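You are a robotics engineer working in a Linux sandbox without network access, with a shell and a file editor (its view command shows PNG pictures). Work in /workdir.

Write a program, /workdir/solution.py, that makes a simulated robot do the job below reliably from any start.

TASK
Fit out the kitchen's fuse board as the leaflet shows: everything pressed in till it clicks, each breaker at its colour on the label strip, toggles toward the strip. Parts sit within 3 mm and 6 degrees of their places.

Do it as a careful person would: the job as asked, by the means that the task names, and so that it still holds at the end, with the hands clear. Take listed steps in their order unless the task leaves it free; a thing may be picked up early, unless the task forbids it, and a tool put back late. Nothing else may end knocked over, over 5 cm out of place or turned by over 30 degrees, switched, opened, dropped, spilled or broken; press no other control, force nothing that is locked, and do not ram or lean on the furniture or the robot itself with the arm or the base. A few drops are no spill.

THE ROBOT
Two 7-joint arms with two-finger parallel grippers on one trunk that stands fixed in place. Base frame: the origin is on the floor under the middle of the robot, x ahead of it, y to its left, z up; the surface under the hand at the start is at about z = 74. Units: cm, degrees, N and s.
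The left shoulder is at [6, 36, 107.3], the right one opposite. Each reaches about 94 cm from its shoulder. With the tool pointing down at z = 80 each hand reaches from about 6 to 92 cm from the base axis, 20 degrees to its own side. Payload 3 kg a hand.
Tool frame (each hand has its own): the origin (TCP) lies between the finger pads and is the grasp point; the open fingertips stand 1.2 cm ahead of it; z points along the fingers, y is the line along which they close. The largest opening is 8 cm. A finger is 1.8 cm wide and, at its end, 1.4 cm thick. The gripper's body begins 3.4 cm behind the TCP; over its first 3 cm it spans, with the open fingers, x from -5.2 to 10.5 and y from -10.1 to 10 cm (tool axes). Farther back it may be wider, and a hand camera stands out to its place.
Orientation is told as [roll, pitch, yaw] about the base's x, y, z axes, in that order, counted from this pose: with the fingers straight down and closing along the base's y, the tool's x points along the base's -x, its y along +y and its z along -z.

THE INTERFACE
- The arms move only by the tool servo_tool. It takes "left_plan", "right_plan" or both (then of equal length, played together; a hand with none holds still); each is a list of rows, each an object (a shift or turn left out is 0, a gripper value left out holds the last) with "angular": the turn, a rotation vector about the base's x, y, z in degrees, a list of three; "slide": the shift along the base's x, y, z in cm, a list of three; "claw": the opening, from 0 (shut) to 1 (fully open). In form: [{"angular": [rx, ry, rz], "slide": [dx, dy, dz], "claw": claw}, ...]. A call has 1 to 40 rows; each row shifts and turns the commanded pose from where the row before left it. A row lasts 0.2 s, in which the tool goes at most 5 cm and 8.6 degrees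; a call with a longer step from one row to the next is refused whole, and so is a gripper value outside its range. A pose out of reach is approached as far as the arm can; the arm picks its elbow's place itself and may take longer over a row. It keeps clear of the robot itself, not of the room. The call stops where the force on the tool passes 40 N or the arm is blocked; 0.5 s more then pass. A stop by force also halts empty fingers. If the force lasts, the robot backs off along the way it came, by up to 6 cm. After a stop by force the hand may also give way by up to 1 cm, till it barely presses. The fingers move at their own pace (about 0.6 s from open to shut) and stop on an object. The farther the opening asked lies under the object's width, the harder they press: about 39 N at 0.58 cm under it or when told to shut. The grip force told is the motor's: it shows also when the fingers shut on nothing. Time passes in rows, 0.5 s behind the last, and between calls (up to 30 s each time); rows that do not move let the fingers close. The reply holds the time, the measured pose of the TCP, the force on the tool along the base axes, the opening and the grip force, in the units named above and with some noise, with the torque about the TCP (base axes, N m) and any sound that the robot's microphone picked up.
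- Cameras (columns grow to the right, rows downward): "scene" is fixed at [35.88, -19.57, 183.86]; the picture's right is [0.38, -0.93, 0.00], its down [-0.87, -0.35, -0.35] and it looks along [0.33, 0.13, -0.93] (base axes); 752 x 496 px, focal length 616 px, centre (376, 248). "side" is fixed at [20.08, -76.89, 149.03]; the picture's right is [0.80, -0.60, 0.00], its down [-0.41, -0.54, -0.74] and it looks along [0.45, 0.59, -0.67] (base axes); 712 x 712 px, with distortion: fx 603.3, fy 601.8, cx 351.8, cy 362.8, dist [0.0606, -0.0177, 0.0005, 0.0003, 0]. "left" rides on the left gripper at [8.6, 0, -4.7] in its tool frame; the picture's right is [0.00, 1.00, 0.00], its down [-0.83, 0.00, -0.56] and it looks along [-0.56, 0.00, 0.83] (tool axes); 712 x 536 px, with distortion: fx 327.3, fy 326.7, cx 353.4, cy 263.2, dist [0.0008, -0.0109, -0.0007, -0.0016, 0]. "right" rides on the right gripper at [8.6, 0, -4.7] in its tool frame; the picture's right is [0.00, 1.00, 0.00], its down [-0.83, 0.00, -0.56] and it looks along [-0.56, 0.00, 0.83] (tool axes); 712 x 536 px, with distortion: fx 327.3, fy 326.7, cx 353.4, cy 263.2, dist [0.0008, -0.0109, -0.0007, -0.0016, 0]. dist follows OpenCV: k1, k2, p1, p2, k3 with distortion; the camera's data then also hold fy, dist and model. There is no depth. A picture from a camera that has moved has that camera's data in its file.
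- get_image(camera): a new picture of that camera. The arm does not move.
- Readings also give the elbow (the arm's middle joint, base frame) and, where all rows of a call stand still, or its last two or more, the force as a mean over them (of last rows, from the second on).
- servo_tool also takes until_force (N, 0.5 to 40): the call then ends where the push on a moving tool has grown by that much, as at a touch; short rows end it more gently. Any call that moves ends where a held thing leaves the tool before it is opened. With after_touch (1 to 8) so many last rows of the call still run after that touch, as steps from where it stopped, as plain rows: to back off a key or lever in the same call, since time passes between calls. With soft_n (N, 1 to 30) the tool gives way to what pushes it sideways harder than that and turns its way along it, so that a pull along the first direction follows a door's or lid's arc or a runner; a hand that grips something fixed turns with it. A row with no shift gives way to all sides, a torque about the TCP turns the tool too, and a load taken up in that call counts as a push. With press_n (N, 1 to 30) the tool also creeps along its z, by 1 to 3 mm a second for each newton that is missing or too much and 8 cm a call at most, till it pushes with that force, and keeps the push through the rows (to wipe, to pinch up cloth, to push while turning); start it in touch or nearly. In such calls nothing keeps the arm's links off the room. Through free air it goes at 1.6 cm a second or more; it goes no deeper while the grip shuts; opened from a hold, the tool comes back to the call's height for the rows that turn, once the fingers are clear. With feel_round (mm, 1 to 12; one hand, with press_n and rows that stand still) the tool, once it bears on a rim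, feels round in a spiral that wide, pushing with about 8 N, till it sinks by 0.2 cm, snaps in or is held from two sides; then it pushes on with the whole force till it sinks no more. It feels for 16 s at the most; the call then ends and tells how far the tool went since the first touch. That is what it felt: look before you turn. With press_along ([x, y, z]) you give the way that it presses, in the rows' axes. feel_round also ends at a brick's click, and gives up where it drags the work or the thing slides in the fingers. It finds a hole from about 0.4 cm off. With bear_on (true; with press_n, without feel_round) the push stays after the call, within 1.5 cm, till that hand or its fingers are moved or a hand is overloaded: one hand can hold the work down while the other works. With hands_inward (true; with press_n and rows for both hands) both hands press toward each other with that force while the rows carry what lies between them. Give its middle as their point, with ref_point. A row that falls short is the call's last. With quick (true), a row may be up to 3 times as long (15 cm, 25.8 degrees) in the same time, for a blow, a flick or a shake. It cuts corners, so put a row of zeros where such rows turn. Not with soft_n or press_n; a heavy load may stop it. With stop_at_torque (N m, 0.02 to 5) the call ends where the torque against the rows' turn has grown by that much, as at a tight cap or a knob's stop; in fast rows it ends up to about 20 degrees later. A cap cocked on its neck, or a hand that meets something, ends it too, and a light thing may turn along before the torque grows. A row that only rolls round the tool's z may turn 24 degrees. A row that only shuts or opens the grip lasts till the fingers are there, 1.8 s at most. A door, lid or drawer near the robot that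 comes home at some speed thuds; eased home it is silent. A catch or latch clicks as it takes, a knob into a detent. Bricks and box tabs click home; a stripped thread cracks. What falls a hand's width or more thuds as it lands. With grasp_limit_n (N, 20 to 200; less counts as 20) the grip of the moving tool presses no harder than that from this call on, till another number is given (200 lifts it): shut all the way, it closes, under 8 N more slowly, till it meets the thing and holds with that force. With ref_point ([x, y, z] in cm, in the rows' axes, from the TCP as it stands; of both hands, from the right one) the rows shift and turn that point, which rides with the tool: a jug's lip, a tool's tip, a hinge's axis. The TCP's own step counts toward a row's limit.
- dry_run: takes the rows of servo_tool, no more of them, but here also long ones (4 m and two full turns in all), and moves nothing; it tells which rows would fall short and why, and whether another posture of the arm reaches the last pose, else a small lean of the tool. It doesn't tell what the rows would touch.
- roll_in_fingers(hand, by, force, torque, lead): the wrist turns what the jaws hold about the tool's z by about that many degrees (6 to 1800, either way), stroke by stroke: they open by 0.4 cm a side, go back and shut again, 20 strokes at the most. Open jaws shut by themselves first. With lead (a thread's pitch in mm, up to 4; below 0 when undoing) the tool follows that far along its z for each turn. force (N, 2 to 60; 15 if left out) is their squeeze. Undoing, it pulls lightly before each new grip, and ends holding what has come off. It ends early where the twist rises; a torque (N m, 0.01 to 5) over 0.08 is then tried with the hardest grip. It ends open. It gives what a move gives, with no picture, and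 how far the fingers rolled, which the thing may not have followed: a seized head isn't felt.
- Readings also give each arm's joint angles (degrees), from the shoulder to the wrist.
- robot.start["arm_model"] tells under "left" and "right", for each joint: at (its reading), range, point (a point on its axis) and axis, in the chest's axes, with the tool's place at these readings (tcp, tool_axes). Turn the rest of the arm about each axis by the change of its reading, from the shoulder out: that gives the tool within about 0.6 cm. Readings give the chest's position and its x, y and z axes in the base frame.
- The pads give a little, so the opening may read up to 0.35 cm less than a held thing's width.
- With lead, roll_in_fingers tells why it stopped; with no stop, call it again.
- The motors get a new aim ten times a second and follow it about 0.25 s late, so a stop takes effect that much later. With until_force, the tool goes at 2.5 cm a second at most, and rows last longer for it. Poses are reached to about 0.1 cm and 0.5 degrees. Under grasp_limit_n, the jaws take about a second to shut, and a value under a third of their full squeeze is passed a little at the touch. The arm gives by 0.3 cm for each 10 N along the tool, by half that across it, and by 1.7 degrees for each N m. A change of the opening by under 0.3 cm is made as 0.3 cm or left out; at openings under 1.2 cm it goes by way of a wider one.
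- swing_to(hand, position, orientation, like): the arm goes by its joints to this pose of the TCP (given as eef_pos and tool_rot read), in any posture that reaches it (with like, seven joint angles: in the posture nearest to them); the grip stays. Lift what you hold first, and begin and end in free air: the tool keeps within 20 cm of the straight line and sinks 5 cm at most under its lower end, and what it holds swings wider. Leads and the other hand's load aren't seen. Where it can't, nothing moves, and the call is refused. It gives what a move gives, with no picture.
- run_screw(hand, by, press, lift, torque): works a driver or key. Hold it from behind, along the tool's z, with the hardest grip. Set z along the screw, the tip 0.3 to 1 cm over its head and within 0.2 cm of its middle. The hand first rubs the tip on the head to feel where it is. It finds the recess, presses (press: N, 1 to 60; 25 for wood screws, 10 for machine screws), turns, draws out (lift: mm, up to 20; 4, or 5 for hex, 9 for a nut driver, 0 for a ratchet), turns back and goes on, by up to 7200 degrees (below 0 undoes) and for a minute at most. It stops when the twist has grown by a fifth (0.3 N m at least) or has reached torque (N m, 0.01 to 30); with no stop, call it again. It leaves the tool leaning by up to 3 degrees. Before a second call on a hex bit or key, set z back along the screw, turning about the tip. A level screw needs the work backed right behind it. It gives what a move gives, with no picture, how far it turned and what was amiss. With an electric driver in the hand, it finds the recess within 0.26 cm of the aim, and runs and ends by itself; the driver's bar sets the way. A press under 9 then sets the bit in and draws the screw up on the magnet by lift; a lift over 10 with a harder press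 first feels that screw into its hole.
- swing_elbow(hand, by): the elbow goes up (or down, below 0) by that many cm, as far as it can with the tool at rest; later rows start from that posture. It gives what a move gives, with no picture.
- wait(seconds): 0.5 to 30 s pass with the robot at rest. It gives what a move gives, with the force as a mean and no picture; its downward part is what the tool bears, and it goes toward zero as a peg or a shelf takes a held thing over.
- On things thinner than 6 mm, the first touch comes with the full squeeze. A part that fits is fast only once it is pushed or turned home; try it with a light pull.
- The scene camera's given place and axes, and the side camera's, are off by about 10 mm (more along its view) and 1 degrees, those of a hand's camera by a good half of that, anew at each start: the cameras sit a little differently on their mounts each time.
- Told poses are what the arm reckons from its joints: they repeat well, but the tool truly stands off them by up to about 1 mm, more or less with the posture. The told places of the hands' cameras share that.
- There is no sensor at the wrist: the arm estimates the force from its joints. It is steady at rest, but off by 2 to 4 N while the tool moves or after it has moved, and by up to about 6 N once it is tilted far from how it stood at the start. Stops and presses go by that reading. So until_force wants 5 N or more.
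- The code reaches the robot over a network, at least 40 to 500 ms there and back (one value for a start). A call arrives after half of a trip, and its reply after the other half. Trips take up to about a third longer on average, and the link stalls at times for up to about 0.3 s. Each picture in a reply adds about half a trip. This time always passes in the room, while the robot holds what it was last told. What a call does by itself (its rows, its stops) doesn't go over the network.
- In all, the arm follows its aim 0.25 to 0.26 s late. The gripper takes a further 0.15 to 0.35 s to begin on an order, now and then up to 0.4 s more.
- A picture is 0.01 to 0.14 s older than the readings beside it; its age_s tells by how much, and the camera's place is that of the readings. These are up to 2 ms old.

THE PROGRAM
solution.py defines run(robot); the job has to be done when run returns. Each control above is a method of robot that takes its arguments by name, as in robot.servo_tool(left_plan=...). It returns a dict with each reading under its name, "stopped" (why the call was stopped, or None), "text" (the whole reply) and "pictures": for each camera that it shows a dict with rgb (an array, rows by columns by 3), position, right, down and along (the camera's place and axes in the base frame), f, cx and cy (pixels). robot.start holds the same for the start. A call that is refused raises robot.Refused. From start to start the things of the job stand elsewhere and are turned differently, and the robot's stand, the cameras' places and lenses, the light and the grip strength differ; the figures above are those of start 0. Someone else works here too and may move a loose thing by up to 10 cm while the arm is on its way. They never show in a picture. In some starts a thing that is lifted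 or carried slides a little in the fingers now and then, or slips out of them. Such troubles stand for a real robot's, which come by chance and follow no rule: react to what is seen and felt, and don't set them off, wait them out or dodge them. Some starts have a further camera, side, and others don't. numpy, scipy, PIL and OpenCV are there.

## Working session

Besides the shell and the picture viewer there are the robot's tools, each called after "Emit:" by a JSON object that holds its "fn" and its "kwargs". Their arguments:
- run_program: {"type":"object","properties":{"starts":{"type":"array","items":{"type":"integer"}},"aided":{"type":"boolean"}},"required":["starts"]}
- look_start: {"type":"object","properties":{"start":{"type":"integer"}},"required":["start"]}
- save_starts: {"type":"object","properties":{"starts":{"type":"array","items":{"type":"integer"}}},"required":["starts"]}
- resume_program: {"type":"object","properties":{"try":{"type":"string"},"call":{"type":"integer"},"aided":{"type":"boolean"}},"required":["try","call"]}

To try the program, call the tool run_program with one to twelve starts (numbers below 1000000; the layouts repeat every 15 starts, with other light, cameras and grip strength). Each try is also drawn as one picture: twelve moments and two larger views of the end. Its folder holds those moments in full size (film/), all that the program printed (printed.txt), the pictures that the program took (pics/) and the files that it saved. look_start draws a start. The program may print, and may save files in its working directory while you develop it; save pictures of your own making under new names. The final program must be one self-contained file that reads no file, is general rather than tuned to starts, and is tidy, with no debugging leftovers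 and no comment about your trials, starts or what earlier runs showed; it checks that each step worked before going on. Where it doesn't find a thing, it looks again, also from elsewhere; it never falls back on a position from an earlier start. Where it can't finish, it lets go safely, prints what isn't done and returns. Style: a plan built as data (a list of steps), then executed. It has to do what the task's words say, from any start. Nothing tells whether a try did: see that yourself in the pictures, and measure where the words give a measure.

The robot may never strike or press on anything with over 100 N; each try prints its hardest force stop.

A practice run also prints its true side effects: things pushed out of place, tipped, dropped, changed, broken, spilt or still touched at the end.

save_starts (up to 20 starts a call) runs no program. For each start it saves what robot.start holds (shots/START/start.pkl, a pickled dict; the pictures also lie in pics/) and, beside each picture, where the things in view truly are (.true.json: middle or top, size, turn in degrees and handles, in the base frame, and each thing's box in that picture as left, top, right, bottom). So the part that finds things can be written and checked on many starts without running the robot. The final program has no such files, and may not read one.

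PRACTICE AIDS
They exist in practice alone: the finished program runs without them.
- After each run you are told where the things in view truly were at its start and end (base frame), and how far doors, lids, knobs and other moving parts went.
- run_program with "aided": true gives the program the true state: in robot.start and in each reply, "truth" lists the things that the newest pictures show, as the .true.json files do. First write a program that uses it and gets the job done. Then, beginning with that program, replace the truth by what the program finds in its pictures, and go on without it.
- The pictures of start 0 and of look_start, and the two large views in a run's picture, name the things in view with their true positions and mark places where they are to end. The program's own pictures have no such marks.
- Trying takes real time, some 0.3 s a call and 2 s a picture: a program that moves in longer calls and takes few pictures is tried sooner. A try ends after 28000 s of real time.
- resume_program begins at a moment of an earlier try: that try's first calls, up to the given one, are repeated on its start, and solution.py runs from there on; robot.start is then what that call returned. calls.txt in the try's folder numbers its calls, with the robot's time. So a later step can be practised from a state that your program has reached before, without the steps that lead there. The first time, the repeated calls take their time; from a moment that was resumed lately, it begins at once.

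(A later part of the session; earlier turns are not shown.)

Emit:
{"fn": "run_program", "kwargs": {"starts": [76,77,78,79,80,81,82,83], "aided": true}}

```text
start 76: the program did not end by itself; ended at 2052 s after 785 calls; force stops 0; side effects: fuses bar2 is still touched; picture: runs/025_start76/film.png
truly, at the start (base frame, cm): cable grommet middle [81.8, 25.2, 74.8], turned -105.0 degrees; cable grommet middle [72.0, -64.5, 74.8], turned -126.0 degrees; cable grommet middle [89.7, -56.6, 74.8], turned -74.0 degrees; green earth bar middle [88.7, -43.0, 75.2], turned -73.0 degrees; blue neutral bar middle [79.3, 8.6, 75.2], turned -98.0 degrees; blue neutral bar middle [84.1, 18.2, 75.2], turned -62.0 degrees; red main switch middle [71.5, 2.3, 77.6], turned -90.0 degrees; black trip switch middle [64.0, 8.3, 77.6], turned -85.0 degrees; purple breaker middle [63.9, -44.8, 77.6], turned -85.0 degrees; blue breaker middle [63.9, 18.3, 77.6], turned -67.0 degrees; orange breaker middle [74.6, -47.4, 77.6], turned -85.0 degrees; green breaker middle [74.4, 18.1, 77.6], turned -116.0 degrees; white blank middle [70.2, 31.9, 77.3], turned -80.0 degrees; black trip switch middle [76.9, -41.7, 77.6], turned -107.0 degrees; purple breaker middle [63.0, 13.0, 77.6], turned -90.0 degrees; purple breaker middle [64.6, -53.3, 77.6], turned -88.0 degrees
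truly, at the end (base frame, cm): cable grommet middle [83.2, -27.0, 75.7], turned -109.0 degrees; cable grommet middle [83.2, -7.0, 75.7], turned -125.0 degrees; cable grommet middle [83.2, -17.0, 75.7], turned -64.0 degrees; green earth bar middle [78.6, -7.0, 76.8], turned -90.0 degrees; blue neutral bar middle [60.9, 39.0, 74.7], turned -150.0 degrees; blue neutral bar middle [55.6, -17.7, 74.7], turned -117.0 degrees; red main switch middle [71.5, 2.3, 77.6], turned -90.0 degrees; black trip switch middle [64.0, 8.3, 77.6], turned -85.0 degrees; purple breaker middle [63.9, -44.8, 77.6], turned -85.0 degrees; blue breaker middle [64.8, 17.9, 77.6], turned -65.0 degrees; orange breaker middle [74.6, -47.4, 77.6], turned -85.0 degrees; green breaker middle [74.4, 18.1, 77.6], turned -116.0 degrees; white blank middle [70.2, 31.9, 77.3], turned -80.0 degrees; black trip switch middle [76.9, -41.7, 77.6], turned -107.0 degrees; purple breaker middle [63.0, 13.0, 77.6], turned -90.0 degrees; purple breaker middle [64.6, -53.3, 77.6], turned -88.0 degrees
right hole: test drop of the grommet; looking again.
middle rib: the part left the fingers; looking again.
middle rib: the blue bar is not where it was seen; looking again.
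middle rib: the arm did not get there; looking again.

start 77: the program ran to its end; ended at 11568 s after 4187 calls; force stops 0; side effects: none; picture: runs/025_start77/film.png
truly, at the start (base frame, cm): cable grommet middle [80.3, 27.6, 74.8], turned -96.0 degrees; cable grommet middle [60.3, -57.8, 74.8], turned -119.0 degrees; cable grommet middle [84.0, -40.5, 74.8], turned -52.0 degrees; green earth bar middle [90.7, -39.8, 75.2], turned -114.0 degrees; blue neutral bar middle [81.6, 14.1, 75.2], turned -94.0 degrees; blue neutral bar middle [93.7, 22.2, 75.2], turned -54.0 degrees; red main switch middle [73.6, 4.6, 77.6], turned -87.0 degrees; black trip switch middle [60.8, 6.5, 77.6], turned -77.0 degrees; purple breaker middle [64.4, -49.3, 77.6], turned -91.0 degrees; blue breaker middle [60.3, 18.2, 77.6], turned -91.0 degrees; orange breaker middle [71.1, -45.3, 77.6], turned -95.0 degrees; green breaker middle [79.0, 21.4, 77.6], turned -92.0 degrees; white blank middle [63.8, 25.4, 77.3], turned -92.0 degrees; black trip switch middle [73.4, -38.2, 77.6], turned -86.0 degrees; purple breaker middle [62.6, 12.2, 77.6], turned -81.0 degrees; purple breaker middle [60.2, -52.8, 77.6], turned -90.0 degrees
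truly, at the end (base frame, cm): cable grommet middle [64.6, -13.0, 78.8], turned -34.0 degrees; cable grommet middle [83.2, -7.0, 75.7], turned -180.0 degrees; cable grommet middle [83.2, -17.0, 75.7], turned 7.0 degrees; green earth bar middle [78.6, -7.0, 76.8], turned -90.0 degrees; blue neutral bar middle [78.6, -27.0, 76.8], turned 90.0 degrees; blue neutral bar middle [78.6, -17.0, 76.8], turned -90.0 degrees; red main switch middle [71.5, -4.4, 79.4], turned -90.0 degrees; black trip switch middle [71.5, -20.5, 79.4], turned -90.0 degrees; purple breaker middle [71.5, -10.7, 79.4], turned -90.0 degrees; blue breaker middle [71.5, -12.5, 79.4], turned -90.0 degrees; orange breaker middle [71.5, -14.3, 79.4], turned -90.0 degrees; green breaker middle [79.0, 21.4, 77.6], turned -92.0 degrees; white blank middle [71.5, -17.9, 79.0], turned -90.0 degrees; black trip switch middle [71.5, -8.0, 79.4], turned -90.0 degrees; purple breaker middle [65.4, 8.9, 77.6], turned -150.0 degrees; purple breaker middle [65.7, -50.3, 74.9], turned 113.0 degrees
right hole: test drop of the grommet; looking again.
right hole: no grommet was found; looking again.
right hole: no grommet was found; looking again.
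right hole: no grommet was found; looking again.
right hole: no grommet was found; looking again.
right hole: no grommet was found; looking again.
right hole: no grommet was found; looking again.
right hole: no grommet was found; looking again.
FAILED grommet right hole no grommet was found
right rib: test drop of the blue bar; looking again.
right rib: no grip on the blue bar was found; looking again.
right rib: no grip on the blue bar was found; looking again.
right rib: no grip on the blue bar was found; looking again.
right rib: no grip on the blue bar was found; looking again.
label 2 of the strip: test drop of the black module; looking again.
label 7 of the strip: test drop of the white module; looking again.
label 9 of the strip: the purple module did not click; looking again.
label 9 of the strip: the purple module did not click; looking again.
label 9 of the strip: the purple module did not click; looking again.
label 9 of the strip: the purple module did not click; looking again.
label 9 of the strip: the purple module did not click; looking again.
label 9 of the strip: the purple module did not click; looking again.
label 9 of the strip: the purple module did not click; looking again.
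label 9 of the strip: the purple module did not click; looking again.
FAILED purple module label 9 of the strip the purple module did not click
Stopped: the purple module did not click. Not fitted: purple module at label 9 of the strip; purple module at label 10 of the strip; orange module at label 11 of the strip; green module at label 12 of the strip; white module at label 13 of the strip
real 12989 s, 4187 calls

start 78: the program ran to its end; ended at 7281 s after 2968 calls; force stops 0; side effects: fuses way2 on the floor; picture: runs/025_start78/film.png
truly, at the start (base frame, cm): cable grommet middle [78.5, 26.9, 74.8], turned -72.0 degrees; cable grommet middle [71.6, -59.1, 74.8], turned -77.0 degrees; cable grommet middle [79.9, -57.1, 74.8], turned -101.0 degrees; green earth bar middle [85.1, -40.6, 75.2], turned -78.0 degrees; blue neutral bar middle [88.9, 12.3, 75.2], turned -97.0 degrees; blue neutral bar middle [87.3, 22.0, 75.2], turned -71.0 degrees; red main switch middle [78.7, 3.6, 77.6], turned -101.0 degrees; black trip switch middle [61.3, 5.8, 77.6], turned -75.0 degrees; purple breaker middle [62.5, -45.7, 77.6], turned -86.0 degrees; blue breaker middle [63.0, 20.9, 77.6], turned -83.0 degrees; orange breaker middle [74.6, -35.4, 77.6], turned -89.0 degrees; green breaker middle [78.4, 18.9, 77.6], turned -70.0 degrees; white blank middle [65.9, 27.6, 77.3], turned -120.0 degrees; black trip switch middle [75.1, -41.9, 77.6], turned -102.0 degrees; purple breaker middle [61.5, 15.9, 77.6], turned -88.0 degrees; purple breaker middle [59.9, -52.7, 77.6], turned -108.0 degrees
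truly, at the end (base frame, cm): cable grommet middle [83.2, -27.0, 75.7], turned -148.0 degrees; cable grommet middle [83.2, -7.0, 75.7], turned 9.0 degrees; cable grommet middle [83.2, -17.0, 75.7], turned -172.0 degrees; green earth bar middle [78.6, -7.0, 76.8], turned -90.0 degrees; blue neutral bar middle [78.6, -27.0, 76.8], turned -90.0 degrees; blue neutral bar middle [78.6, -17.0, 76.8], turned -90.0 degrees; red main switch middle [71.5, -4.4, 79.4], turned -90.0 degrees; black trip switch middle [35.5, 6.4, 3.7], turned -57.0 degrees; purple breaker middle [71.5, -23.3, 79.4], turned -90.0 degrees; blue breaker middle [71.5, -12.5, 79.4], turned -90.0 degrees; orange breaker middle [71.5, -14.3, 79.4], turned -90.0 degrees; green breaker middle [71.5, -28.7, 79.4], turned -90.0 degrees; white blank middle [71.5, -17.9, 79.1], turned -90.0 degrees; black trip switch middle [71.5, -8.0, 79.4], turned -90.0 degrees; purple breaker middle [71.5, -25.1, 79.4], turned -90.0 degrees; purple breaker middle [71.5, -10.7, 79.4], turned -90.0 degrees
left hole: the fingers did not close on the grommet as they should; looking again.
right hole: test drop of the grommet; looking again.
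right hole: the grommet is not where it was seen; looking again.
label 2 of the strip: test drop of the black module; looking again.
label 7 of the strip: test drop of the white module; looking again.
label 8 of the strip: no black module was found; looking again.
label 8 of the strip: no black module was found; looking again.
label 8 of the strip: no black module was found; looking again.
label 8 of the strip: no black module was found; looking again.
label 8 of the strip: no black module was found; looking again.
label 8 of the strip: no black module was found; looking again.
label 8 of the strip: no black module was found; looking again.
label 8 of the strip: no black module was found; looking again.
FAILED black module label 8 of the strip no black module was found
label 13 of the strip: no white module was found; looking again.
label 13 of the strip: test drop of the white module; looking again.
All parts clicked home.
real 8483 s, 2968 calls

start 79: the program ran to its end; ended at 6547 s after 2453 calls; force stops 0; side effects: none; picture: runs/025_start79/film.png
truly, at the start (base frame, cm): cable grommet middle [77.5, 28.3, 74.8], turned -97.0 degrees; cable grommet middle [72.8, -62.0, 74.8], turned -92.0 degrees; cable grommet middle [91.8, -56.7, 74.8], turned -118.0 degrees; green earth bar middle [88.4, -40.0, 75.2], turned -72.0 degrees; blue neutral bar middle [82.3, 8.8, 75.2], turned -76.0 degrees; blue neutral bar middle [85.1, 22.7, 75.2], turned -65.0 degrees; red main switch middle [74.3, 7.4, 77.6], turned -85.0 degrees; black trip switch middle [63.9, 6.5, 77.6], turned -114.0 degrees; purple breaker middle [59.4, -46.2, 77.6], turned -77.0 degrees; blue breaker middle [60.6, 17.9, 77.6], turned -86.0 degrees; orange breaker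 middle [76.0, -48.0, 77.6], turned -112.0 degrees; green breaker middle [71.1, 20.9, 77.6], turned -87.0 degrees; white blank middle [59.7, 27.2, 77.3], turned -76.0 degrees; black trip switch middle [75.6, -37.8, 77.6], turned -82.0 degrees; purple breaker middle [63.2, 13.1, 77.6], turned -94.0 degrees; purple breaker middle [59.0, -53.5, 77.6], turned -95.0 degrees
truly, at the end (base frame, cm): cable grommet middle [83.2, -17.0, 75.7], turned -42.0 degrees; cable grommet middle [83.2, -7.0, 75.7], turned -126.0 degrees; cable grommet middle [83.2, -27.0, 75.7], turned 175.0 degrees; green earth bar middle [78.6, -7.0, 76.8], turned -90.0 degrees; blue neutral bar middle [78.6, -27.0, 76.8], turned -90.0 degrees; blue neutral bar middle [78.6, -17.0, 76.8], turned -90.0 degrees; red main switch middle [74.7, -4.7, 78.9], turned 96.0 degrees; black trip switch middle [68.5, 5.9, 77.6], turned -30.0 degrees; purple breaker middle [59.4, -46.2, 77.6], turned -77.0 degrees; blue breaker middle [60.6, 17.9, 77.6], turned -86.0 degrees; orange breaker middle [76.0, -48.0, 77.6], turned -112.0 degrees; green breaker middle [71.1, 20.9, 77.6], turned -87.0 degrees; white blank middle [59.7, 27.2, 77.3], turned -76.0 degrees; black trip switch middle [82.0, -42.0, 77.6], turned -60.0 degrees; purple breaker middle [63.2, 13.1, 77.6], turned -94.0 degrees; purple breaker middle [59.0, -53.5, 77.6], turned -95.0 degrees
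right hole: test drop of the grommet; looking again.
left rib: test drop of the green bar; looking again.
left rib: no grip on the green bar was found; looking again.
left rib: the green bar is not where it was seen; looking again.
left rib: the hand met something on its way down to the green bar; looking again.
label 1 of the strip: test drop of the red module; looking again.
label 1 of the strip: no red module was found; looking again.
label 1 of the strip: no red module was found; looking again.
label 1 of the strip: no red module was found; looking again.
label 1 of the strip: no red module was found; looking again.
label 1 of the strip: no red module was found; looking again.
label 1 of the strip: no red module was found; looking again.
label 1 of the strip: no red module was found; looking again.
FAILED red module label 1 of the strip no red module was found
label 2 of the strip: the hand met something on its way; looking again.
label 2 of the strip: the hand met something on its way; looking again.
label 2 of the strip: the hand met something on its way; looking again.
label 2 of the strip: the hand met something on its way; looking again.
label 2 of the strip: the hand met something on its way; looking again.
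label 2 of the strip: the hand met something on its way; looking again.
label 2 of the strip: the hand met something on its way; looking again.
label 2 of the strip: the hand met something on its way; looking again.
FAILED black module label 2 of the strip the hand met something on its way
Stopped: the hand met something on its way. Not fitted: black module at label 2 of the strip; purple module at label 3 of the strip; blue module at label 4 of the strip; orange module at label 5 of the strip; green module at label 6 of the strip; white module at label 7 of the strip; black module at label 8 of the strip; purple module at label 9 of the strip; purple module at label 10 of the strip; orange module at label 11 of the strip; green module at label 12 of the strip; white module at label 13 of the strip
real 7804 s, 2453 calls

start 80: the program ran to its end; ended at 3429 s after 1535 calls; force stops 0; side effects: none; picture: runs/025_start80/film.png
truly, at the start (base frame, cm): cable grommet middle [74.5, 25.5, 74.8], turned -90.0 degrees; cable grommet middle [65.1, -58.3, 74.8], turned -86.0 degrees; cable grommet middle [93.1, -47.9, 74.8], turned -96.0 degrees; green earth bar middle [89.1, -33.1, 75.2], turned -77.0 degrees; blue neutral bar middle [91.0, 11.3, 75.2], turned -70.0 degrees; blue neutral bar middle [83.9, 21.3, 75.2], turned -69.0 degrees; red main switch middle [77.3, 4.8, 77.6], turned -83.0 degrees; black trip switch middle [63.1, 4.2, 77.6], turned -65.0 degrees; purple breaker middle [61.6, -47.6, 77.6], turned -80.0 degrees; blue breaker middle [61.1, 17.0, 77.6], turned -86.0 degrees; orange breaker middle [74.0, -44.7, 77.6], turned -94.0 degrees; green breaker middle [72.1, 21.4, 77.6], turned -89.0 degrees; white blank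 middle [73.6, 31.2, 77.3], turned -117.0 degrees; black trip switch middle [73.2, -39.0, 77.6], turned -110.0 degrees; purple breaker middle [64.7, 12.0, 77.6], turned -107.0 degrees; purple breaker middle [62.8, -52.8, 77.6], turned -74.0 degrees
truly, at the end (base frame, cm): cable grommet middle [83.2, -17.0, 75.7], turned 31.0 degrees; cable grommet middle [83.2, -7.0, 75.7], turned -143.0 degrees; cable grommet middle [83.2, -27.0, 75.7], turned -147.0 degrees; green earth bar middle [78.6, -7.0, 76.8], turned -90.0 degrees; blue neutral bar middle [78.6, -27.0, 76.8], turned -90.0 degrees; blue neutral bar middle [78.6, -17.0, 76.8], turned 90.0 degrees; red main switch middle [71.5, -4.4, 79.4], turned -90.0 degrees; black trip switch middle [71.5, -20.6, 79.4], turned -90.0 degrees; purple breaker middle [71.5, -10.7, 79.4], turned -90.0 degrees; blue breaker middle [71.5, -12.5, 79.4], turned -90.0 degrees; orange breaker middle [71.5, -14.3, 79.4], turned -90.0 degrees; green breaker middle [71.5, -16.1, 79.4], turned -90.0 degrees; white blank middle [71.5, -17.9, 79.1], turned -90.0 degrees; black trip switch middle [71.5, -8.0, 79.4], turned -90.0 degrees; purple breaker middle [71.5, -25.1, 79.4], turned -90.0 degrees; purple breaker middle [71.5, -23.3, 79.4], turned -90.0 degrees
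middle hole: test drop of the grommet; looking again.
middle hole: the grommet is not where it was seen; looking again.
middle rib: the part left the fingers; looking again.
middle rib: the hand met something on its way down to the blue bar; looking again.
middle rib: test drop of the blue bar; looking again.
right rib: test drop of the blue bar; looking again.
label 4 of the strip: test drop of the blue module; looking again.
label 6 of the strip: test drop of the green module; looking again.
label 7 of the strip: test drop of the white module; looking again.
label 12 of the strip: the green module is not where it was seen; looking again.
label 12 of the strip: the part left the fingers; looking again.
label 12 of the strip: the green module is not where it was seen; looking again.
label 12 of the strip: the part left the fingers; looking again.
All parts clicked home.
real 4009 s, 1535 calls

start 81: the program ran to its end; ended at 15910 s after 5478 calls; force stops 1, the hardest at 41 N; side effects: none; picture: runs/025_start81/film.png
truly, at the start (base frame, cm): cable grommet middle [86.2, 26.2, 74.8], turned -91.0 degrees; cable grommet middle [60.0, -62.7, 74.8], turned -118.0 degrees; cable grommet middle [92.5, -46.9, 74.8], turned -94.0 degrees; green earth bar middle [87.2, -42.2, 75.2], turned -99.0 degrees; blue neutral bar middle [78.0, 11.8, 75.2], turned -114.0 degrees; blue neutral bar middle [91.0, 17.8, 75.2], turned -100.0 degrees; red main switch middle [78.6, 2.6, 77.6], turned -98.0 degrees; black trip switch middle [60.2, 6.2, 77.6], turned -92.0 degrees; purple breaker middle [64.2, -46.4, 77.6], turned -94.0 degrees; blue breaker middle [59.3, 20.1, 77.6], turned -89.0 degrees; orange breaker middle [74.4, -47.1, 77.6],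 turned -106.0 degrees; green breaker middle [77.1, 18.9, 77.6], turned -82.0 degrees; white blank middle [64.8, 26.2, 77.3], turned -98.0 degrees; black trip switch middle [78.7, -40.3, 77.6], turned -70.0 degrees; purple breaker middle [59.1, 15.4, 77.6], turned -97.0 degrees; purple breaker middle [64.1, -55.3, 77.6], turned -90.0 degrees
truly, at the end (base frame, cm): cable grommet middle [83.2, -27.0, 75.7], turned 146.0 degrees; cable grommet middle [83.2, -7.0, 75.7], turned 54.0 degrees; cable grommet middle [83.2, -17.0, 75.7], turned -169.0 degrees; green earth bar middle [78.6, -7.0, 76.8], turned 90.0 degrees; blue neutral bar middle [78.6, -17.0, 76.8], turned -90.0 degrees; blue neutral bar middle [78.6, -27.0, 76.8], turned -90.0 degrees; red main switch middle [71.5, -4.4, 79.4], turned -90.0 degrees; black trip switch middle [71.5, -8.0, 79.4], turned -90.0 degrees; purple breaker middle [64.2, -46.4, 77.6], turned -94.0 degrees; blue breaker middle [71.5, -12.5, 79.4], turned -90.0 degrees; orange breaker middle [71.5, -14.3, 79.4], turned -90.0 degrees; green breaker middle [71.5, -16.1, 79.4], turned -90.0 degrees; white blank middle [70.0, 4.6, 77.3], turned -90.0 degrees; black trip switch middle [70.0, -68.2, 77.6], turned -121.0 degrees; purple breaker middle [59.1, 15.4, 77.6], turned -97.0 degrees; purple breaker middle [71.5, -10.7, 79.4], turned -90.0 degrees
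left hole: test drop of the grommet; looking again.
left hole: the grommet is not where it was seen; looking again.
left hole: the part left the fingers; looking again.
middle hole: test drop of the grommet; looking again.
right hole: the grommet is not where it was seen; looking again.
right hole: the grommet is not where it was seen; looking again.
left rib: test drop of the green bar; looking again.
label 6 of the strip: test drop of the green module; looking again.
label 6 of the strip: the green module is not held as it was taken; looking again.
label 7 of the strip: test drop of the white module; looking again.
label 7 of the strip: the white module did not click; looking again.
label 7 of the strip: the white module did not click; looking again.
label 7 of the strip: the white module did not click; looking again.
label 7 of the strip: the white module did not click; looking again.
label 7 of the strip: the white module did not click; looking again.
label 7 of the strip: the white module did not click; looking again.
label 7 of the strip: the white module did not click; looking again.
FAILED white module label 7 of the strip the white module did not click
label 8 of the strip: the part left the fingers; looking again.
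label 8 of the strip: the hand met something on its way; looking again.
label 8 of the strip: the hand met something on its way; looking again.
label 8 of the strip: the hand met something on its way; looking again.
label 8 of the strip: the hand met something on its way; looking again.
label 8 of the strip: the hand met something on its way; looking again.
label 8 of the strip: the hand met something on its way; looking again.
label 8 of the strip: the hand met something on its way; looking again.
FAILED black module label 8 of the strip the part left the fingers
Stopped: the part left the fingers. Not fitted: black module at label 8 of the strip; purple module at label 9 of the strip; purple module at label 10 of the strip; orange module at label 11 of the strip; green module at label 12 of the strip; white module at label 13 of the strip
real 18951 s, 5478 calls

start 82: the program ran to its end; ended at 6790 s after 2938 calls; force stops 0; side effects: none; picture: runs/025_start82/film.png
truly, at the start (base frame, cm): cable grommet middle [82.2, 29.5, 74.8], turned -94.0 degrees; cable grommet middle [65.3, -63.9, 74.8], turned -126.0 degrees; cable grommet middle [89.3, -56.7, 74.8], turned -85.0 degrees; green earth bar middle [86.0, -47.2, 75.2], turned -69.0 degrees; blue neutral bar middle [87.0, 8.9, 75.2], turned -60.0 degrees; blue neutral bar middle [86.7, 24.2, 75.2], turned -95.0 degrees; red main switch middle [75.7, 6.5, 77.6], turned -70.0 degrees; black trip switch middle [59.8, 6.2, 77.6], turned -102.0 degrees; purple breaker middle [59.1, -48.1, 77.6], turned -96.0 degrees; blue breaker middle [64.6, 19.5, 77.6], turned -66.0 degrees; orange breaker middle [71.3, -46.7, 77.6], turned -81.0 degrees; green breaker middle [79.1, 20.7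, 77.6], turned -94.0 degrees; white blank middle [62.6, 26.9, 77.3], turned -83.0 degrees; black trip switch middle [76.8, -41.4, 77.6], turned -88.0 degrees; purple breaker middle [59.2, 11.6, 77.6], turned -94.0 degrees; purple breaker middle [64.2, -53.8, 77.6], turned -93.0 degrees
truly, at the end (base frame, cm): cable grommet middle [83.2, -27.0, 75.7], turned -108.0 degrees; cable grommet middle [83.2, -7.0, 75.7], turned -161.0 degrees; cable grommet middle [83.2, -17.0, 75.7], turned -70.0 degrees; green earth bar middle [78.6, -7.0, 76.8], turned -90.0 degrees; blue neutral bar middle [78.6, -27.0, 76.8], turned -90.0 degrees; blue neutral bar middle [78.6, -17.0, 76.8], turned -90.0 degrees; red main switch middle [71.5, -4.4, 79.4], turned -90.0 degrees; black trip switch middle [71.5, -8.0, 79.4], turned -90.0 degrees; purple breaker middle [71.5, -10.7, 79.4], turned -90.0 degrees; blue breaker middle [71.5, -12.5, 79.4], turned -90.0 degrees; orange breaker middle [71.5, -14.3, 79.4], turned -90.0 degrees; green breaker middle [71.5, -28.7, 79.4], turned -90.0 degrees; white blank middle [71.5, -17.9, 79.1], turned -90.0 degrees; black trip switch middle [71.5, -20.6, 79.4], turned -90.0 degrees; purple breaker middle [71.5, -23.3, 79.4], turned -90.0 degrees; purple breaker middle [71.5, -25.1, 79.4], turned -90.0 degrees
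middle hole: test drop of the grommet; looking again.
right hole: the fingers did not close on the grommet as they should; looking again.
middle rib: test drop of the blue bar; looking again.
right rib: test drop of the blue bar; looking again.
right rib: the blue bar is not where it was seen; looking again.
label 1 of the strip: the part left the fingers; looking again.
label 3 of the strip: the part left the fingers; looking again.
label 7 of the strip: the part left the fingers; looking again.
label 12 of the strip: the part left the fingers; looking again.
label 12 of the strip: the green module is not where it was seen; looking again.
label 13 of the strip: no white module was found; looking again.
label 13 of the strip: no white module was found; looking again.
label 13 of the strip: no white module was found; looking again.
label 13 of the strip: no white module was found; looking again.
label 13 of the strip: no white module was found; looking again.
label 13 of the strip: no white module was found; looking again.
label 13 of the strip: no white module was found; looking again.
label 13 of the strip: no white module was found; looking again.
FAILED white module label 13 of the strip no white module was found
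All parts clicked home.
real 7787 s, 2938 calls

start 83: the program ran to its end; ended at 7181 s after 3179 calls; force stops 0; side effects: fuses bar3 on the floor; picture: runs/025_start83/film.png
truly, at the start (base frame, cm): cable grommet middle [72.7, 29.7, 74.8], turned -82.0 degrees; cable grommet middle [60.3, -59.3, 74.8], turned -51.0 degrees; cable grommet middle [93.6, -43.2, 74.8], turned -85.0 degrees; green earth bar middle [86.3, -46.9, 75.2], turned -73.0 degrees; blue neutral bar middle [82.0, 6.7, 75.2], turned -77.0 degrees; blue neutral bar middle [83.4, 23.6, 75.2], turned -115.0 degrees; red main switch middle [74.8, 3.1, 77.6], turned -86.0 degrees; black trip switch middle [60.2, 1.7, 77.6], turned -101.0 degrees; purple breaker middle [62.6, -49.7, 77.6], turned -89.0 degrees; blue breaker middle [63.8, 19.8, 77.6], turned -94.0 degrees; orange breaker middle [76.5, -48.5, 77.6], turned -72.0 degrees; green breaker middle [69.8, 8.3, 77.6], turned -98.0 degrees; white blank middle [65.4, 26.6, 77.3], turned -70.0 degrees; black trip switch middle [73.6, -41.4, 77.6], turned -101.0 degrees; purple breaker middle [61.7, 15.7, 77.6], turned -98.0 degrees; purple breaker middle [72.0, -60.0, 77.6], turned -62.0 degrees
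truly, at the end (base frame, cm): 
middle hole: test drop of the grommet; looking again.
middle rib: the part left the fingers; looking again.
middle rib: the part left the fingers; looking again.
right rib: no blue bar was found; looking again.
right rib: no blue bar was found; looking again.
right rib: no blue bar was found; looking again.
right rib: no blue bar was found; looking again.
right rib: no blue bar was found; looking again.
right rib: no blue bar was found; looking again.
right rib: no blue bar was found; looking again.
right rib: no blue bar was found; looking again.
FAILED blue bar right rib no blue bar was found
label 7 of the strip: test drop of the white module; looking again.
label 11 of the strip: the hand met something on its way; looking again.
label 11 of the strip: the part left the fingers; looking again.
label 11 of the strip: the orange module is not where it was seen; looking again.
label 11 of the strip: the hand met something on its way; looking again.
label 11 of the strip: the hand met something on its way; looking again.
label 11 of the strip: the hand met something on its way; looking again.
label 11 of the strip: the hand met something on its way; looking again.
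label 11 of the strip: the hand met something on its way down to the orange module; looking again.
FAILED orange module label 11 of the strip the hand met something on its way
Stopped: the hand met something on its way. Not fitted: orange module at label 11 of the strip; green module at label 12 of the strip; white module at label 13 of the strip
real 8120 s, 3179 calls
```

```bash
cd /workdir; for s in 76 77 78 79; do echo "== $s"; grep -E "^  !|LETGO|FAILED|^MOVE.*(drag|up[1-9])|click False|INSPECT.*(None|[0-9]\.[0-9][0-9]+ +-?[0-9.]+ +-?[0-9.]+\] q)" runs/025_start$s/log.txt | grep -v "0)\]$" | cut -c1-170 | awk '{k=substr($0,1,28); if(c[k]++<2) print}' | head -36; done
```

```text
== 76
  LETGO grommet [ 74.2  -23.15  85.05]
  INSPECT purple module [58.73 13.35 83.79] q0.04 4 -> None []
  INSPECT purple module [ 59.81 -52.38  83.52] q-0.07 4 -> None []
  INSPECT grommet [ 74.28 -22.89  76.42] q0.91 4 -> [ 74.28 -22.87  76.42] up[0. 0. 1.] q0.87 [('cable grommet', [74.3, -22.8, 76.4], 2)]
  INSPECT purple module [ 59.89 -54.99  85.33] q-0.04 4 -> None []
  INSPECT grommet [ 74.31 -22.88  76.42] q0.86 4 -> [ 74.31 -22.88  76.42] up[-0.  0.  1.] q0.86 [('cable grommet', [74.3, -22.8, 76.4], 2)]
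  !press_home: the part left the fingers
  INSPECT purple module [ 66.48 -50.6   82.81] q-0.12 4 -> None []
  !reach: the blue bar is not where it was seen
MOVE c605 for blue bar middle rib: left blue bar [58.61 20.56 74.69] w7.0/8.0 tilt30 head-40 st41.1 -> park[59.2 19.6] up15 tilt45 head-210 st41.0 cost 15.7 t86.1
  !set_down: the arm did not get there
MOVE c767 for blue bar middle rib: left blue bar [62.56 22.44 74.69] w7.0/8.0 tilt30 head-90 st49.7 -> park[59.2 19.6] up15 tilt45 head-210 st41.0 cost 15.7 t85.2
  !set_down: the blue bar did not meet the table
== 77
  LETGO grommet [ 64.67 -13.07  85.14]
  INSPECT grommet [52.39 28.9  75.25] q0.13 4 -> None []
  INSPECT grommet [52.22 28.04 75.48] q0.12 4 -> None []
  INSPECT grommet [ 51.11 -11.53  75.48] q0.07 4 -> None []
  INSPECT grommet [ 67.99 -32.37  77.97] q0.02 4 -> None []
  INSPECT grommet [50.17 -2.46 74.82] q0.10 4 -> None []
  INSPECT grommet [51.72 20.92 74.82] q0.09 4 -> None []
  INSPECT grommet [ 51.17 -11.44  75.48] q0.08 4 -> None []
  INSPECT grommet [ 67.44 -32.38  76.77] q-0.02 4 -> None []
  !choose: no grommet was found
  INSPECT grommet [54.88 18.95 79.34] q0.14 4 -> None []
  INSPECT grommet [52.34 28.56 75.25] q0.14 4 -> None []
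  INSPECT grommet [ 51.22 -11.57  75.55] q0.10 4 -> None []
  INSPECT grommet [ 67.74 -32.49  77.61] q0.01 4 -> None []
  INSPECT grommet [ 51.11 -11.81  75.76] q0.10 4 -> None []
  INSPECT grommet [51.83 18.36 75.48] q0.09 4 -> None []
  INSPECT grommet [ 71.21 -32.96  78.83] q0.03 4 -> None []
  INSPECT grommet [ 67.93 -32.47  78.04] q-0.05 4 -> None []
  !choose: no grommet was found
  INSPECT grommet [52.34 28.24 75.25] q0.15 4 -> None []
  INSPECT grommet [ 51.24 -11.66  75.48] q0.09 4 -> None []
  INSPECT grommet [50.89  0.18 75.25] q0.06 4 -> None []
  INSPECT grommet [49.85 42.39 75.69] q0.09 4 -> None []
  INSPECT grommet [ 51.37 -11.51  75.25] q0.08 4 -> None []
  INSPECT grommet [49.11 -1.59 75.25] q0.06 4 -> None []
  INSPECT grommet [ 71.66 -33.14  78.88] q-0.04 4 -> None []
  INSPECT grommet [53.13 28.38 75.95] q0.15 4 -> None []
  INSPECT grommet [ 50.64 -11.79  75.48] q0.10 4 -> None []
  INSPECT grommet [ 71.56 -33.13  78.69] q0.05 4 -> None []
  INSPECT grommet [ 49.87 -11.72  74.82] q0.08 4 -> None []
  INSPECT grommet [ 71.55 -32.75  79.04] q0.01 4 -> None []
  INSPECT grommet [ 71.48 -33.23  78.43] q-0.06 4 -> None []
  INSPECT grommet [52.3  28.51 74.82] q0.14 4 -> None []
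  INSPECT grommet [54.81 19.05 79.36] q0.12 4 -> None []
  INSPECT grommet [ 51.17 -11.72  75.25] q0.08 4 -> None []
  INSPECT grommet [48.95 -0.06 75.5 ] q0.06 4 -> None []
== 78
  !take: the fingers did not close on the grommet as they should
  LETGO grommet [ 69.83 -17.17  85.17]
  INSPECT grommet [ 68.65 -18.09  76.43] q0.61 4 -> [ 68.65 -18.09  76.43] up[-0. -0.  1.] q0.54 [('cable grommet', [68.9, -18.0, 76.7], 36)]
  !reach: the grommet is not where it was seen
  INSPECT grommet [ 68.65 -18.06  76.43] q0.57 4 -> [ 68.9  -18.05  76.8 ] up[ 0.8 -0.   0.6] q0.50 [('cable grommet', [68.9, -18.0, 76.7], 36)]
  LETGO black module [65.4  -0.1  91.07]
  INSPECT black module [ 52.58 -50.81  80.82] q0.10 4 -> None []
  INSPECT black module [54.65 50.77 79.37] q0.08 4 -> None []
  INSPECT black module [ 51.22 -11.31  77.63] q0.07 4 -> None []
  INSPECT black module [ 72.54 -28.49  79.98] q-0.01 4 -> None []
  INSPECT black module [52.68 38.16 77.61] q0.14 4 -> None []
  INSPECT black module [ 51.21 -11.29  77.63] q0.07 4 -> None []
  INSPECT black module [53.4  47.49 78.61] q0.04 4 -> None []
  INSPECT black module [68.83 -9.98 81.64] q-0.04 4 -> None []
  LETGO white module [ 73.65 -31.49  91.09]
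  INSPECT black module [52.81 42.57 77.37] q0.11 4 -> None []
  INSPECT black module [51.59 29.6  77.63] q0.08 4 -> None []
  INSPECT black module [51.47 -1.75 77.63] q0.07 4 -> None []
  INSPECT white module [ 82.6  -30.19  79.96] q0.20 4 -> [ 82.72 -30.18  79.86] up[ 0.63 -0.02 -0.77] q0.20 []
  INSPECT black module [ 82.87 -29.99  79.47] q0.06 4 -> None []
  INSPECT black module [ 50.42 -12.46  77.63] q0.05 4 -> None []
  INSPECT black module [51.67 41.39 77.63] q0.05 4 -> None []
  INSPECT black module [53.92 47.81 78.07] q0.04 4 -> None []
  INSPECT white module [ 53.   -24.83  77.07] q0.24 4 -> None []
  INSPECT white module [ 82.61 -30.18  80.01] q0.24 4 -> None []
  INSPECT white module [ 53.28 -24.06  78.01] q0.18 4 -> None []
  INSPECT white module [ 96.32 -27.04  83.68] q0.02 4 -> None []
  !choose: no black module was found
  INSPECT black module [51.48 -1.84 77.63] q0.07 4 -> None []
  INSPECT black module [ 82.36 -30.25  80.32] q0.06 4 -> None []
  INSPECT black module [ 50.36 -12.37  77.63] q0.06 4 -> None []
  INSPECT black module [66.29 -6.2  81.9 ] q-0.10 4 -> None []
  INSPECT black module [53.1  46.91 79.11] q0.07 4 -> None []
  INSPECT black module [ 49.61 -16.95  75.75] q0.05 4 -> None []
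  INSPECT black module [73.74  0.06 84.32] q-0.10 4 -> None []
  INSPECT white module [ 52.9  -30.69  76.88] q0.26 4 -> None []
== 79
  LETGO grommet [ 82.51 -30.33  85.1 ]
MOVE c180 for grommet right hole: right grommet [ 82.52 -30.24  76.37] w0.0/0.0 tilt0 head45 st68.4 -> drag[ 80.75 -28.47] up0 tilt0 head45 st66.8 cost 45.1 t7.7
  LETGO green bar [ 77.83 -23.47  85.14]
  INSPECT green bar [ 76.01 -22.93  76.39] q0.56 4 -> [ 75.99 -22.94  76.37] up[ 0.99 -0.02  0.13] q0.61 [('green earth bar', [75.9, -22.9, 76.4], 79)]
  !choose: no grip on the green bar was found
  INSPECT green bar [ 76.01 -22.92  76.39] q0.57 4 -> [ 76.01 -22.93  76.39] up[ 1. -0.  0.] q0.56 [('green earth bar', [75.9, -22.9, 76.4], 79)]
MOVE c345 for green bar left rib: right green bar [ 76.01 -22.93  76.39] w2.5/7.1 tilt0 head16 st63.1 -> park[ 72.6  -62.37] up90 tilt0 head120 st63.1 cost 33.3 t28.1
  !reach: the green bar is not where it was seen
MOVE c399 for green bar left rib: right green bar [ 76.02 -22.93  76.67] w2.5/5.8 tilt25 head211 st56.8 -> park[ 66.6  -66.87] up90 tilt25 head-60 st67.4 cost 32.7 t31.6
  !take: the hand met something on its way down to the green bar
  INSPECT green bar [ 76.03 -22.94  76.39] q0.58 4 -> [ 76.02 -22.94  76.67] up[ 1. -0.  0.] q0.52 [('green earth bar', [75.9, -22.9, 76.4], 79)]
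MOVE c457 for green bar left rib: right green bar [ 76.02 -22.94  76.67] w2.5/7.1 tilt5 head196 st64.8 -> park[ 72.6  -62.37] up90 tilt5 head-60 st61.8 cost 33.9 t40.5
MOVE c476 for green bar left rib: right green bar [ 71.52 -62.99  74.69] w7.0/8.0 tilt30 head30 st58.4 -> park[ 65.35 -67.21] up15 tilt45 head120 st51.6 cost 13.0 t25.5
  LETGO red module [72.17 -1.76 88.99]
  INSPECT red module [74.3  -5.08 79.33] q0.17 4 -> None [('red main switch', [74.3, -5.1, 79.4], 112)]
  INSPECT red module [74.34 -5.08 79.29] q0.15 4 -> None [('red main switch', [74.3, -5.1, 79.4], 112)]
  INSPECT red module [ 84.9  -84.02  79.29] q0.01 4 -> None []
  INSPECT red module [ 97.99 -75.51  78.83] q0.00 4 -> None []
  INSPECT red module [74.35 -5.09 79.38] q0.15 4 -> None [('red main switch', [74.3, -5.1, 79.4], 112)]
  INSPECT red module [74.32 -5.1  79.4 ] q0.14 4 -> None [('red main switch', [74.3, -5.1, 79.4], 112)]
  INSPECT red module [ 86.35 -82.96  79.16] q0.00 4 -> None []
  INSPECT red module [ 80.26 -84.03  79.54] q-0.00 4 -> None []
  !choose: no red module was found
  INSPECT red module [74.27 -5.02 79.45] q0.18 4 -> None [('red main switch', [74.3, -5.1, 79.4], 112)]
  INSPECT red module [74.3  -5.07 79.3 ] q0.17 4 -> None [('red main switch', [74.3, -5.1, 79.4], 112)]
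  INSPECT red module [ 85.23 -83.57  79.21] q0.01 4 -> None []
  INSPECT red module [ 97.43 -74.53  79.05] q0.00 4 -> None []
  INSPECT red module [74.35 -5.11 79.43] q0.15 4 -> None [('red main switch', [74.3, -5.1, 79.4], 112)]
  INSPECT red module [74.32 -5.09 79.43] q0.14 4 -> None [('red main switch', [74.3, -5.1, 79.4], 112)]
  INSPECT red module [ 86.18 -83.39  79.47] q0.00 4 -> None []
  INSPECT red module [ 88.84 -82.1   79.15] q0.00 4 -> None []
  !choose: no red module was found
  INSPECT red module [74.31 -5.06 79.39] q0.18 4 -> None [('red main switch', [74.3, -5.1, 79.4], 112)]
  INSPECT red module [ 85.26 -85.66  79.46] q0.01 4 -> None []
  INSPECT red module [ 98.53 -75.55  78.74] q0.01 4 -> None []
  INSPECT red module [74.36 -5.11 79.41] q0.14 4 -> None [('red main switch', [74.3, -5.1, 79.4], 112)]
```

```bash
cd /workdir && grep -n "^parts" runs/025_start76/log.txt | cut -c1-100; grep "^parts" runs/025_start76/log.txt | head -1| tr ' ' '\n' | grep -A1 pur | tr '\n' ' '; echo; tail -32 runs/025_start76/log.txt | cut -c1-210; tail -3 runs/025_start76/printed.txt; ls runs/025_start76
```

```text
34:parts t56 missing [] greb(88.7,-43.1,17 q0.48) blub(79.3,8.5,-8 q0.45) blub(84.0,18.1,27 q0.43) r
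163:parts t118 missing ['purple module'] greb(88.7,-43.1,17 q0.44) blub(79.3,8.5,-8 q0.52) blub(84.0
203:parts t72 missing ['purple module'] greb(88.7,-43.1,17 q0.41) blub(79.3,8.5,-8 q0.57) blub(84.1,
319:parts t81 missing ['purple module'] blub(79.3,8.5,-8 q0.49) redu(71.5,2.2,-0 q0.55) puru(63.9,-4
358:parts t83 missing ['purple module'] blub(79.3,8.5,-8 q0.55) redu(71.5,2.2,-0 q0.55) puru(63.9,-4
433:parts t113 missing ['purple module'] redu(71.5,2.2,-0 q0.57) puru(63.9,-44.9,5 q0.64) bluu(64.6,
483:parts t106 missing ['purple module'] redu(71.5,2.2,-0 q0.58) puru(63.9,-44.9,5 q0.75) bluu(64.6,
554:parts t134 missing ['purple module'] redu(71.5,2.2,-0 q0.50) puru(63.9,-44.9,5 q0.63) bluu(64.6,
602:parts t102 missing ['purple module'] redu(71.5,2.2,-0 q0.54) puru(63.9,-44.9,5 q0.72) bluu(64.6,
puru(63.9,-44.9,5 q0.65) -- puru(63.0,13.0,-1 q0.41) -- puru(63.9,18.3,23 q0.28) 
  INSPECT blue bar [ 55.6  -17.7   74.69] q0.62 4 -> [ 55.59 -17.71  74.69] up[-1. -0.  0.] q0.65 [('blue neutral bar', [55.6, -17.7, 74.7], 90)]
    c753 r n38  [57.36, -53.51, 93.59] [-0.1, -0.3, 161.2] F [-0.1, 1.7, 0.6] op 8.0 0.0 t 1930.3 
    c754 elbow right [12.5, 11.5, -31.6, 127.5, 9.0, 43.2, -186.3] None
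    c756 r n15  [60.43, -52.03, 93.59] [0.1, -0.1, 71.2] F [-1.3, -0.8, 1.9] op 8.0 0.1 t 1935.6 
    c757 elbow right [10.4, 14.9, -27.5, 122.5, 9.8, 44.7, -94.5] None
    c759 r n15  [61.85, -54.88, 93.65] [0.0, 0.1, -18.9] F [-0.4, 0.7, 2.0] op 8.0 0.1 t 1941.3 
    c760 elbow right [2.6, 17.8, -22.0, 117.7, 9.0, 46.3, -6.0] None
    c762 r n15  [58.97, -56.44, 93.59] [0.4, 0.0, -108.8] F [0.5, 0.9, -0.3] op 8.0 0.1 t 1947.0 
    c763 elbow right [13.0, 16.1, -34.9, 122.5, 13.2, 44.6, 78.5] None
  INSPECT purple module [ 59.67 -54.22  85.28] q-0.04 4 -> None []
parts t102 missing ['purple module'] redu(71.5,2.2,-0 q0.54) puru(63.9,-44.9,5 q0.72) bluu(64.6,-53.4,2 q0.45) orau(74.6,-47.5,5 q0.64) greu(74.4,18.1,-25 q0.68) puru(63.0,13.0,0 q0.54) orau(84.8,2.0,-3 q0.52) 
    c765 r n18  [39.93, -63.05, 103.37] [-0.3, 0.2, -0.3] F [-0.1, -0.5, -0.1] op 8.0 0.1 t 1982.9 
    c766 swing right [-37.4, -16.9, -1.0, 143.0, -0.4, 53.8, -38.4] None
MOVE c767 for blue bar middle rib: left blue bar [62.56 22.44 74.69] w7.0/8.0 tilt30 head-90 st49.7 -> park[59.2 19.6] up15 tilt45 head-210 st41.0 cost 15.7 t85.2
    c768 l n3  [40.03, 62.99, 103.34] [0.3, 0.1, 0.2] F [0.6, -2.4, 0.8] op 8.0 0.1 t 1986.9 
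    c769 l n17  [62.55, 22.9, 84.35] [-0.1, -30.2, -90.1] F [1.3, -1.3, 0.8] op 8.0 0.1 t 1991.3 
    c770 elbow left [-11.6, 27.6, 20.1, 121.2, 37.9, 35.4, -115.7] None
  place [-0.08 -0.06 -0.  ]/[ 0.3 -0.3  0.3] share 0.90 True
    c772 l n2  [62.55, 22.91, 84.38] [-0.4, -29.8, -89.8] F [1.3, -1.6, 1.7] op 8.0 0.1 t 1994.0 
    c773 l n19 until=6  [62.62, 22.88, 75.78] [-0.7, -29.4, -89.8] F [1.6, -1.4, 1.0] op 8.0 0.0 t 1998.6 
    c774 l n2 until=8  [62.62, 22.89, 75.77] [-0.4, -29.8, -89.9] F [1.1, -2.2, 0.9] op 8.0 0.1 t 1999.8 
    c775 l n3  [62.62, 22.9, 75.79] [-0.2, -29.6, -90.0] F [0.6, -2.3, 0.1] op 6.93 41.0 t 2002.1 
    c776 l n24  [58.86, 19.87, 87.2] [0.4, 44.5, 150.1] F [1.9, -0.3, -0.7] op 6.93 40.9 t 2007.7 
    c777 elbow left [-25.9, 30.8, 39.8, 146.7, -0.2, -32.3, -207.3] None
  hold [ 0.05 -0.05 -0.06]/[ 0.1 -0.1 -0.3] share 0.90 of 2
    c779 l n2  [58.81, 19.92, 87.32] [-0.1, 44.8, 149.8] F [1.5, -0.9, 0.0] op 6.93 41.3 t 2010.6 
    c780 l n23 until=6  [58.82, 19.92, 87.32] [-0.1, 44.8, 149.8] F [1.4, -0.8, -0.1] op 6.93 41.2 t 2011.6 ['left hand out of reach, approached as far as the arm can: row 1 (row 1: joint 6, 7 at its ']
    c781 l n40 until=6  [58.98, 19.94, 85.97] [0.2, 44.0, 150.0] F [0.9, -0.5, 0.7] op 6.93 41.1 t 2013.8 ['left hand out of reach, approached as far as the arm can: row 7 (row 7: joint 6, 7 at its ']
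    c782 l n9 until=6  [59.15, 19.97, 84.65] [0.5, 43.3, 150.2] F [0.6, -1.6, -0.4] op 6.93 40.6 t 2016.0 ['left hand out of reach, approached as far as the arm can: row 7 (row 7: joint 6, 7 at its ']
  !set_down: the blue bar did not meet the table
    c783 l n24  [60.73, 39.37, 87.91] [0.6, -30.1, -60.4] F [1.1, -2.4, -0.3] op 6.93 40.7 t 2043.6 
    c784 elbow left [-49.9, 21.3, 42.9, 133.2, 35.6, 24.3, -102.3] None
middle rib: the part left the fingers; looking again.
middle rib: the blue bar is not where it was seen; looking again.
middle rib: the arm did not get there; looking again.
calls.txt
film
film.png
log.txt
pics
printed.txt
solution.py
```

```bash
cd /workdir && grep -n -B14 "the part left the fingers" runs/025_start83/log.txt | grep -E "MOVE|  c[0-9]+ |!" | head -26 | cut -c1-230; grep -n -E "^MOVE.*label 11|^  !" runs/025_start83/log.txt | tail -20 | cut -c1-220
```

```text
233-    c253 r n3  [78.56, -6.88, 77.18] [-0.2, 9.5, 89.8] F [0.9, 0.8, -1.5] op 3.04 0.0 t 532.2 
234-    c254 r n2  [77.96, -7.2, 79.57] [0.9, 9.9, 90.0] F [-0.1, -1.9, -1.0] op 3.04 0.1 t 533.3 
236-    c255 r n26  [39.93, -62.99, 103.28] [0.0, -0.1, 0.1] F [-1.1, -1.1, -0.8] op 3.04 0.1 t 540.3 
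237-MOVE c256 for blue bar middle rib: left blue bar [83.31 23.58 75.25] w7.0/8.0 tilt10 head-25 st67.4 -> park[ 59.49 -13.44] up0 tilt10 head0 st62.7 cost 10.4 t7.6
238-    c257 l n3  [40.0, 63.03, 103.32] [0.1, -0.1, 0.0] F [1.2, -0.5, -1.4] op 7.95 0.2 t 541.7 
239-    c258 l n20  [83.32, 23.6, 83.65] [0.1, -10.1, -25.5] F [0.3, 0.7, 1.1] op 7.95 0.0 t 546.5 
241-    c260 l n2  [83.31, 23.61, 83.65] [0.0, -10.1, -25.4] F [0.3, 0.6, 1.0] op 7.95 0.1 t 547.9 
242-    c261 l n18 until=6  [83.33, 23.57, 75.69] [-0.2, -9.7, -25.4] F [1.6, 0.5, -0.6] op 7.95 0.0 t 552.1 
243-    c262 l n2 until=8  [83.31, 23.57, 75.68] [0.1, -10.1, -25.4] F [1.4, 0.2, -0.8] op 7.95 0.1 t 553.2 
244-    c263 l n3  [83.32, 23.6, 75.59] [0.0, -10.1, -25.4] F [1.4, 0.2, -1.2] op 6.94 38.2 t 554.8 
245-    c264 l n17  [80.38, 18.94, 85.21] [0.3, -10.0, -22.6] F [1.9, 0.0, 0.2] op 0.0 12.1 t 556.7 ['stopped in row 5 (left hand): the held thing left the tool; the commanded pose is now the ']
246:  !set_down: the part left the fingers
1386-    c1700 l n20  [40.04, 62.92, 103.34] [0.0, -0.1, -0.2] F [0.3, 0.6, -1.2] op 7.97 0.0 t 3588.5 
1387-    c1701 swing left [-37.2, -17.1, -1.2, 143.2, -0.5, 53.6, -38.3] None
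1388-MOVE c1702 for orange module label 11 of the strip: right orange module [67.11  8.85 77.64] w4.5/6.1 tilt0 head120 st67.3 -> SEAT tilt0 head90 st57.5 cost 0.9 t10.3
1389-    c1703 r n3  [40.01, -63.01, 103.29] [0.0, -0.1, -0.1] F [0.7, -1.4, 0.1] op 6.1 0.0 t 3592.4 
1390-    c1704 r n25  [67.13, 8.56, 83.68] [0.0, 0.2, 119.8] F [1.2, 0.2, 0.1] op 6.1 0.1 t 3598.2 
1391-    c1705 elbow right [21.8, 56.4, 21.4, 69.6, -21.2, 57.7, -74.0] None
1393-    c1707 r n2  [67.26, 8.64, 83.77] [-0.1, 0.2, 119.7] F [0.8, -1.1, -0.3] op 6.1 0.0 t 3600.6 
1394-    c1708 r n9 until=6  [67.25, 8.77, 79.96] [0.3, -0.1, 120.2] F [-0.1, -1.8, 0.5] op 6.1 0.0 t 3603.1 
1395-    c1709 r n2 until=8  [67.27, 8.64, 80.04] [-0.3, -0.3, 119.7] F [-1.1, -1.7, -0.2] op 6.1 0.0 t 3604.2 
1396-    c1710 r n3  [67.26, 8.64, 80.02] [-0.3, -0.3, 119.7] F [-0.8, -1.7, -0.2] op 4.5 37.9 t 3606.3 
1397-    c1711 r n16  [67.28, 8.63, 90.6] [-0.4, -0.3, 119.7] F [-0.6, -0.8, -0.4] op 0.0 29.9 t 3607.8 ['stopped in row 4 (right hand): the held thing left the tool; the commanded pose is now the']
1398:  !press_home: the part left the fingers
1257:  !press_home: the hand met something on its way
1388:MOVE c1702 for orange module label 11 of the strip: right orange module [67.11  8.85 77.64] w4.5/6.1 tilt0 head120 st67.3 -> SEAT tilt0 head90 st57.5 cost 0.9 t10.3
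1398:  !press_home: the part left the fingers
1535:MOVE c1904 for orange module label 11 of the strip: left orange module [72.81  7.82 74.85] w4.5/6.1 tilt5 head-60 st65.0 -> park[68.49 17.19] up90 tilt5 head-90 st58.8 cost 19.2 t10.1
1550:MOVE c1919 for orange module label 11 of the strip: left orange module [68.49 13.56 74.85] w4.5/6.1 tilt40 head-90 st66.3 -> park[65.49 10.56] up0 tilt50 head-90 st53.2 cost 12.2 t10.3
1554:  !reach: the orange module is not where it was seen
1689:MOVE c2113 for orange module label 11 of the strip: left orange module [68.42 13.44 74.85] w4.5/6.1 tilt0 head-91 st59.3 -> park[70.31 16.71] up90 tilt0 head-120 st58.3 cost 18.8 t13.3
1704:MOVE c2128 for orange module label 11 of the strip: left orange module [68.49 13.56 74.85] w4.5/6.1 tilt40 head-120 st58.6 -> park[65.49 10.56] up0 tilt50 head-90 st53.2 cost 12.2 t15.5
1721:MOVE c2145 for orange module label 11 of the strip: right orange module [65.49 10.56 77.64] w4.5/6.1 tilt0 head90 st66.9 -> SEAT tilt0 head90 st57.5 cost 0.9 t4.9
1739:  !press_home: the hand met something on its way
1869:MOVE c2343 for orange module label 11 of the strip: right orange module [65.44 10.39 77.63] w4.5/6.1 tilt0 head30 st66.6 -> SEAT tilt0 head90 st57.5 cost 0.9 t9.8
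1887:  !press_home: the hand met something on its way
2019:MOVE c2543 for orange module label 11 of the strip: right orange module [65.45 10.5  77.63] w4.5/6.1 tilt0 head150 st67.1 -> SEAT tilt0 head90 st57.5 cost 0.9 t8.3
2036:  !press_home: the hand met something on its way
2178:MOVE c2755 for orange module label 11 of the strip: right orange module [62.42 13.31 77.64] w4.5/6.1 tilt0 head-0 st66.2 -> SEAT tilt0 head90 st57.5 cost 0.9 t11.0
2196:  !press_home: the hand met something on its way
2329:MOVE c2956 for orange module label 11 of the strip: right orange module [62.61 13.39 77.63] w4.5/6.1 tilt0 head180 st66.9 -> SEAT tilt0 head90 st57.5 cost 1.0 t7.2
2336:  !take: the hand met something on its way down to the orange module
2477:MOVE c3159 for orange module label 11 of the strip: right orange module [62.65 13.42 77.64] w4.5/6.1 tilt10 head180 st64.5 -> SEAT tilt10 head90 st58.1 cost 7.6 t9.4
2494:  !press_home: the hand met something on its way
```

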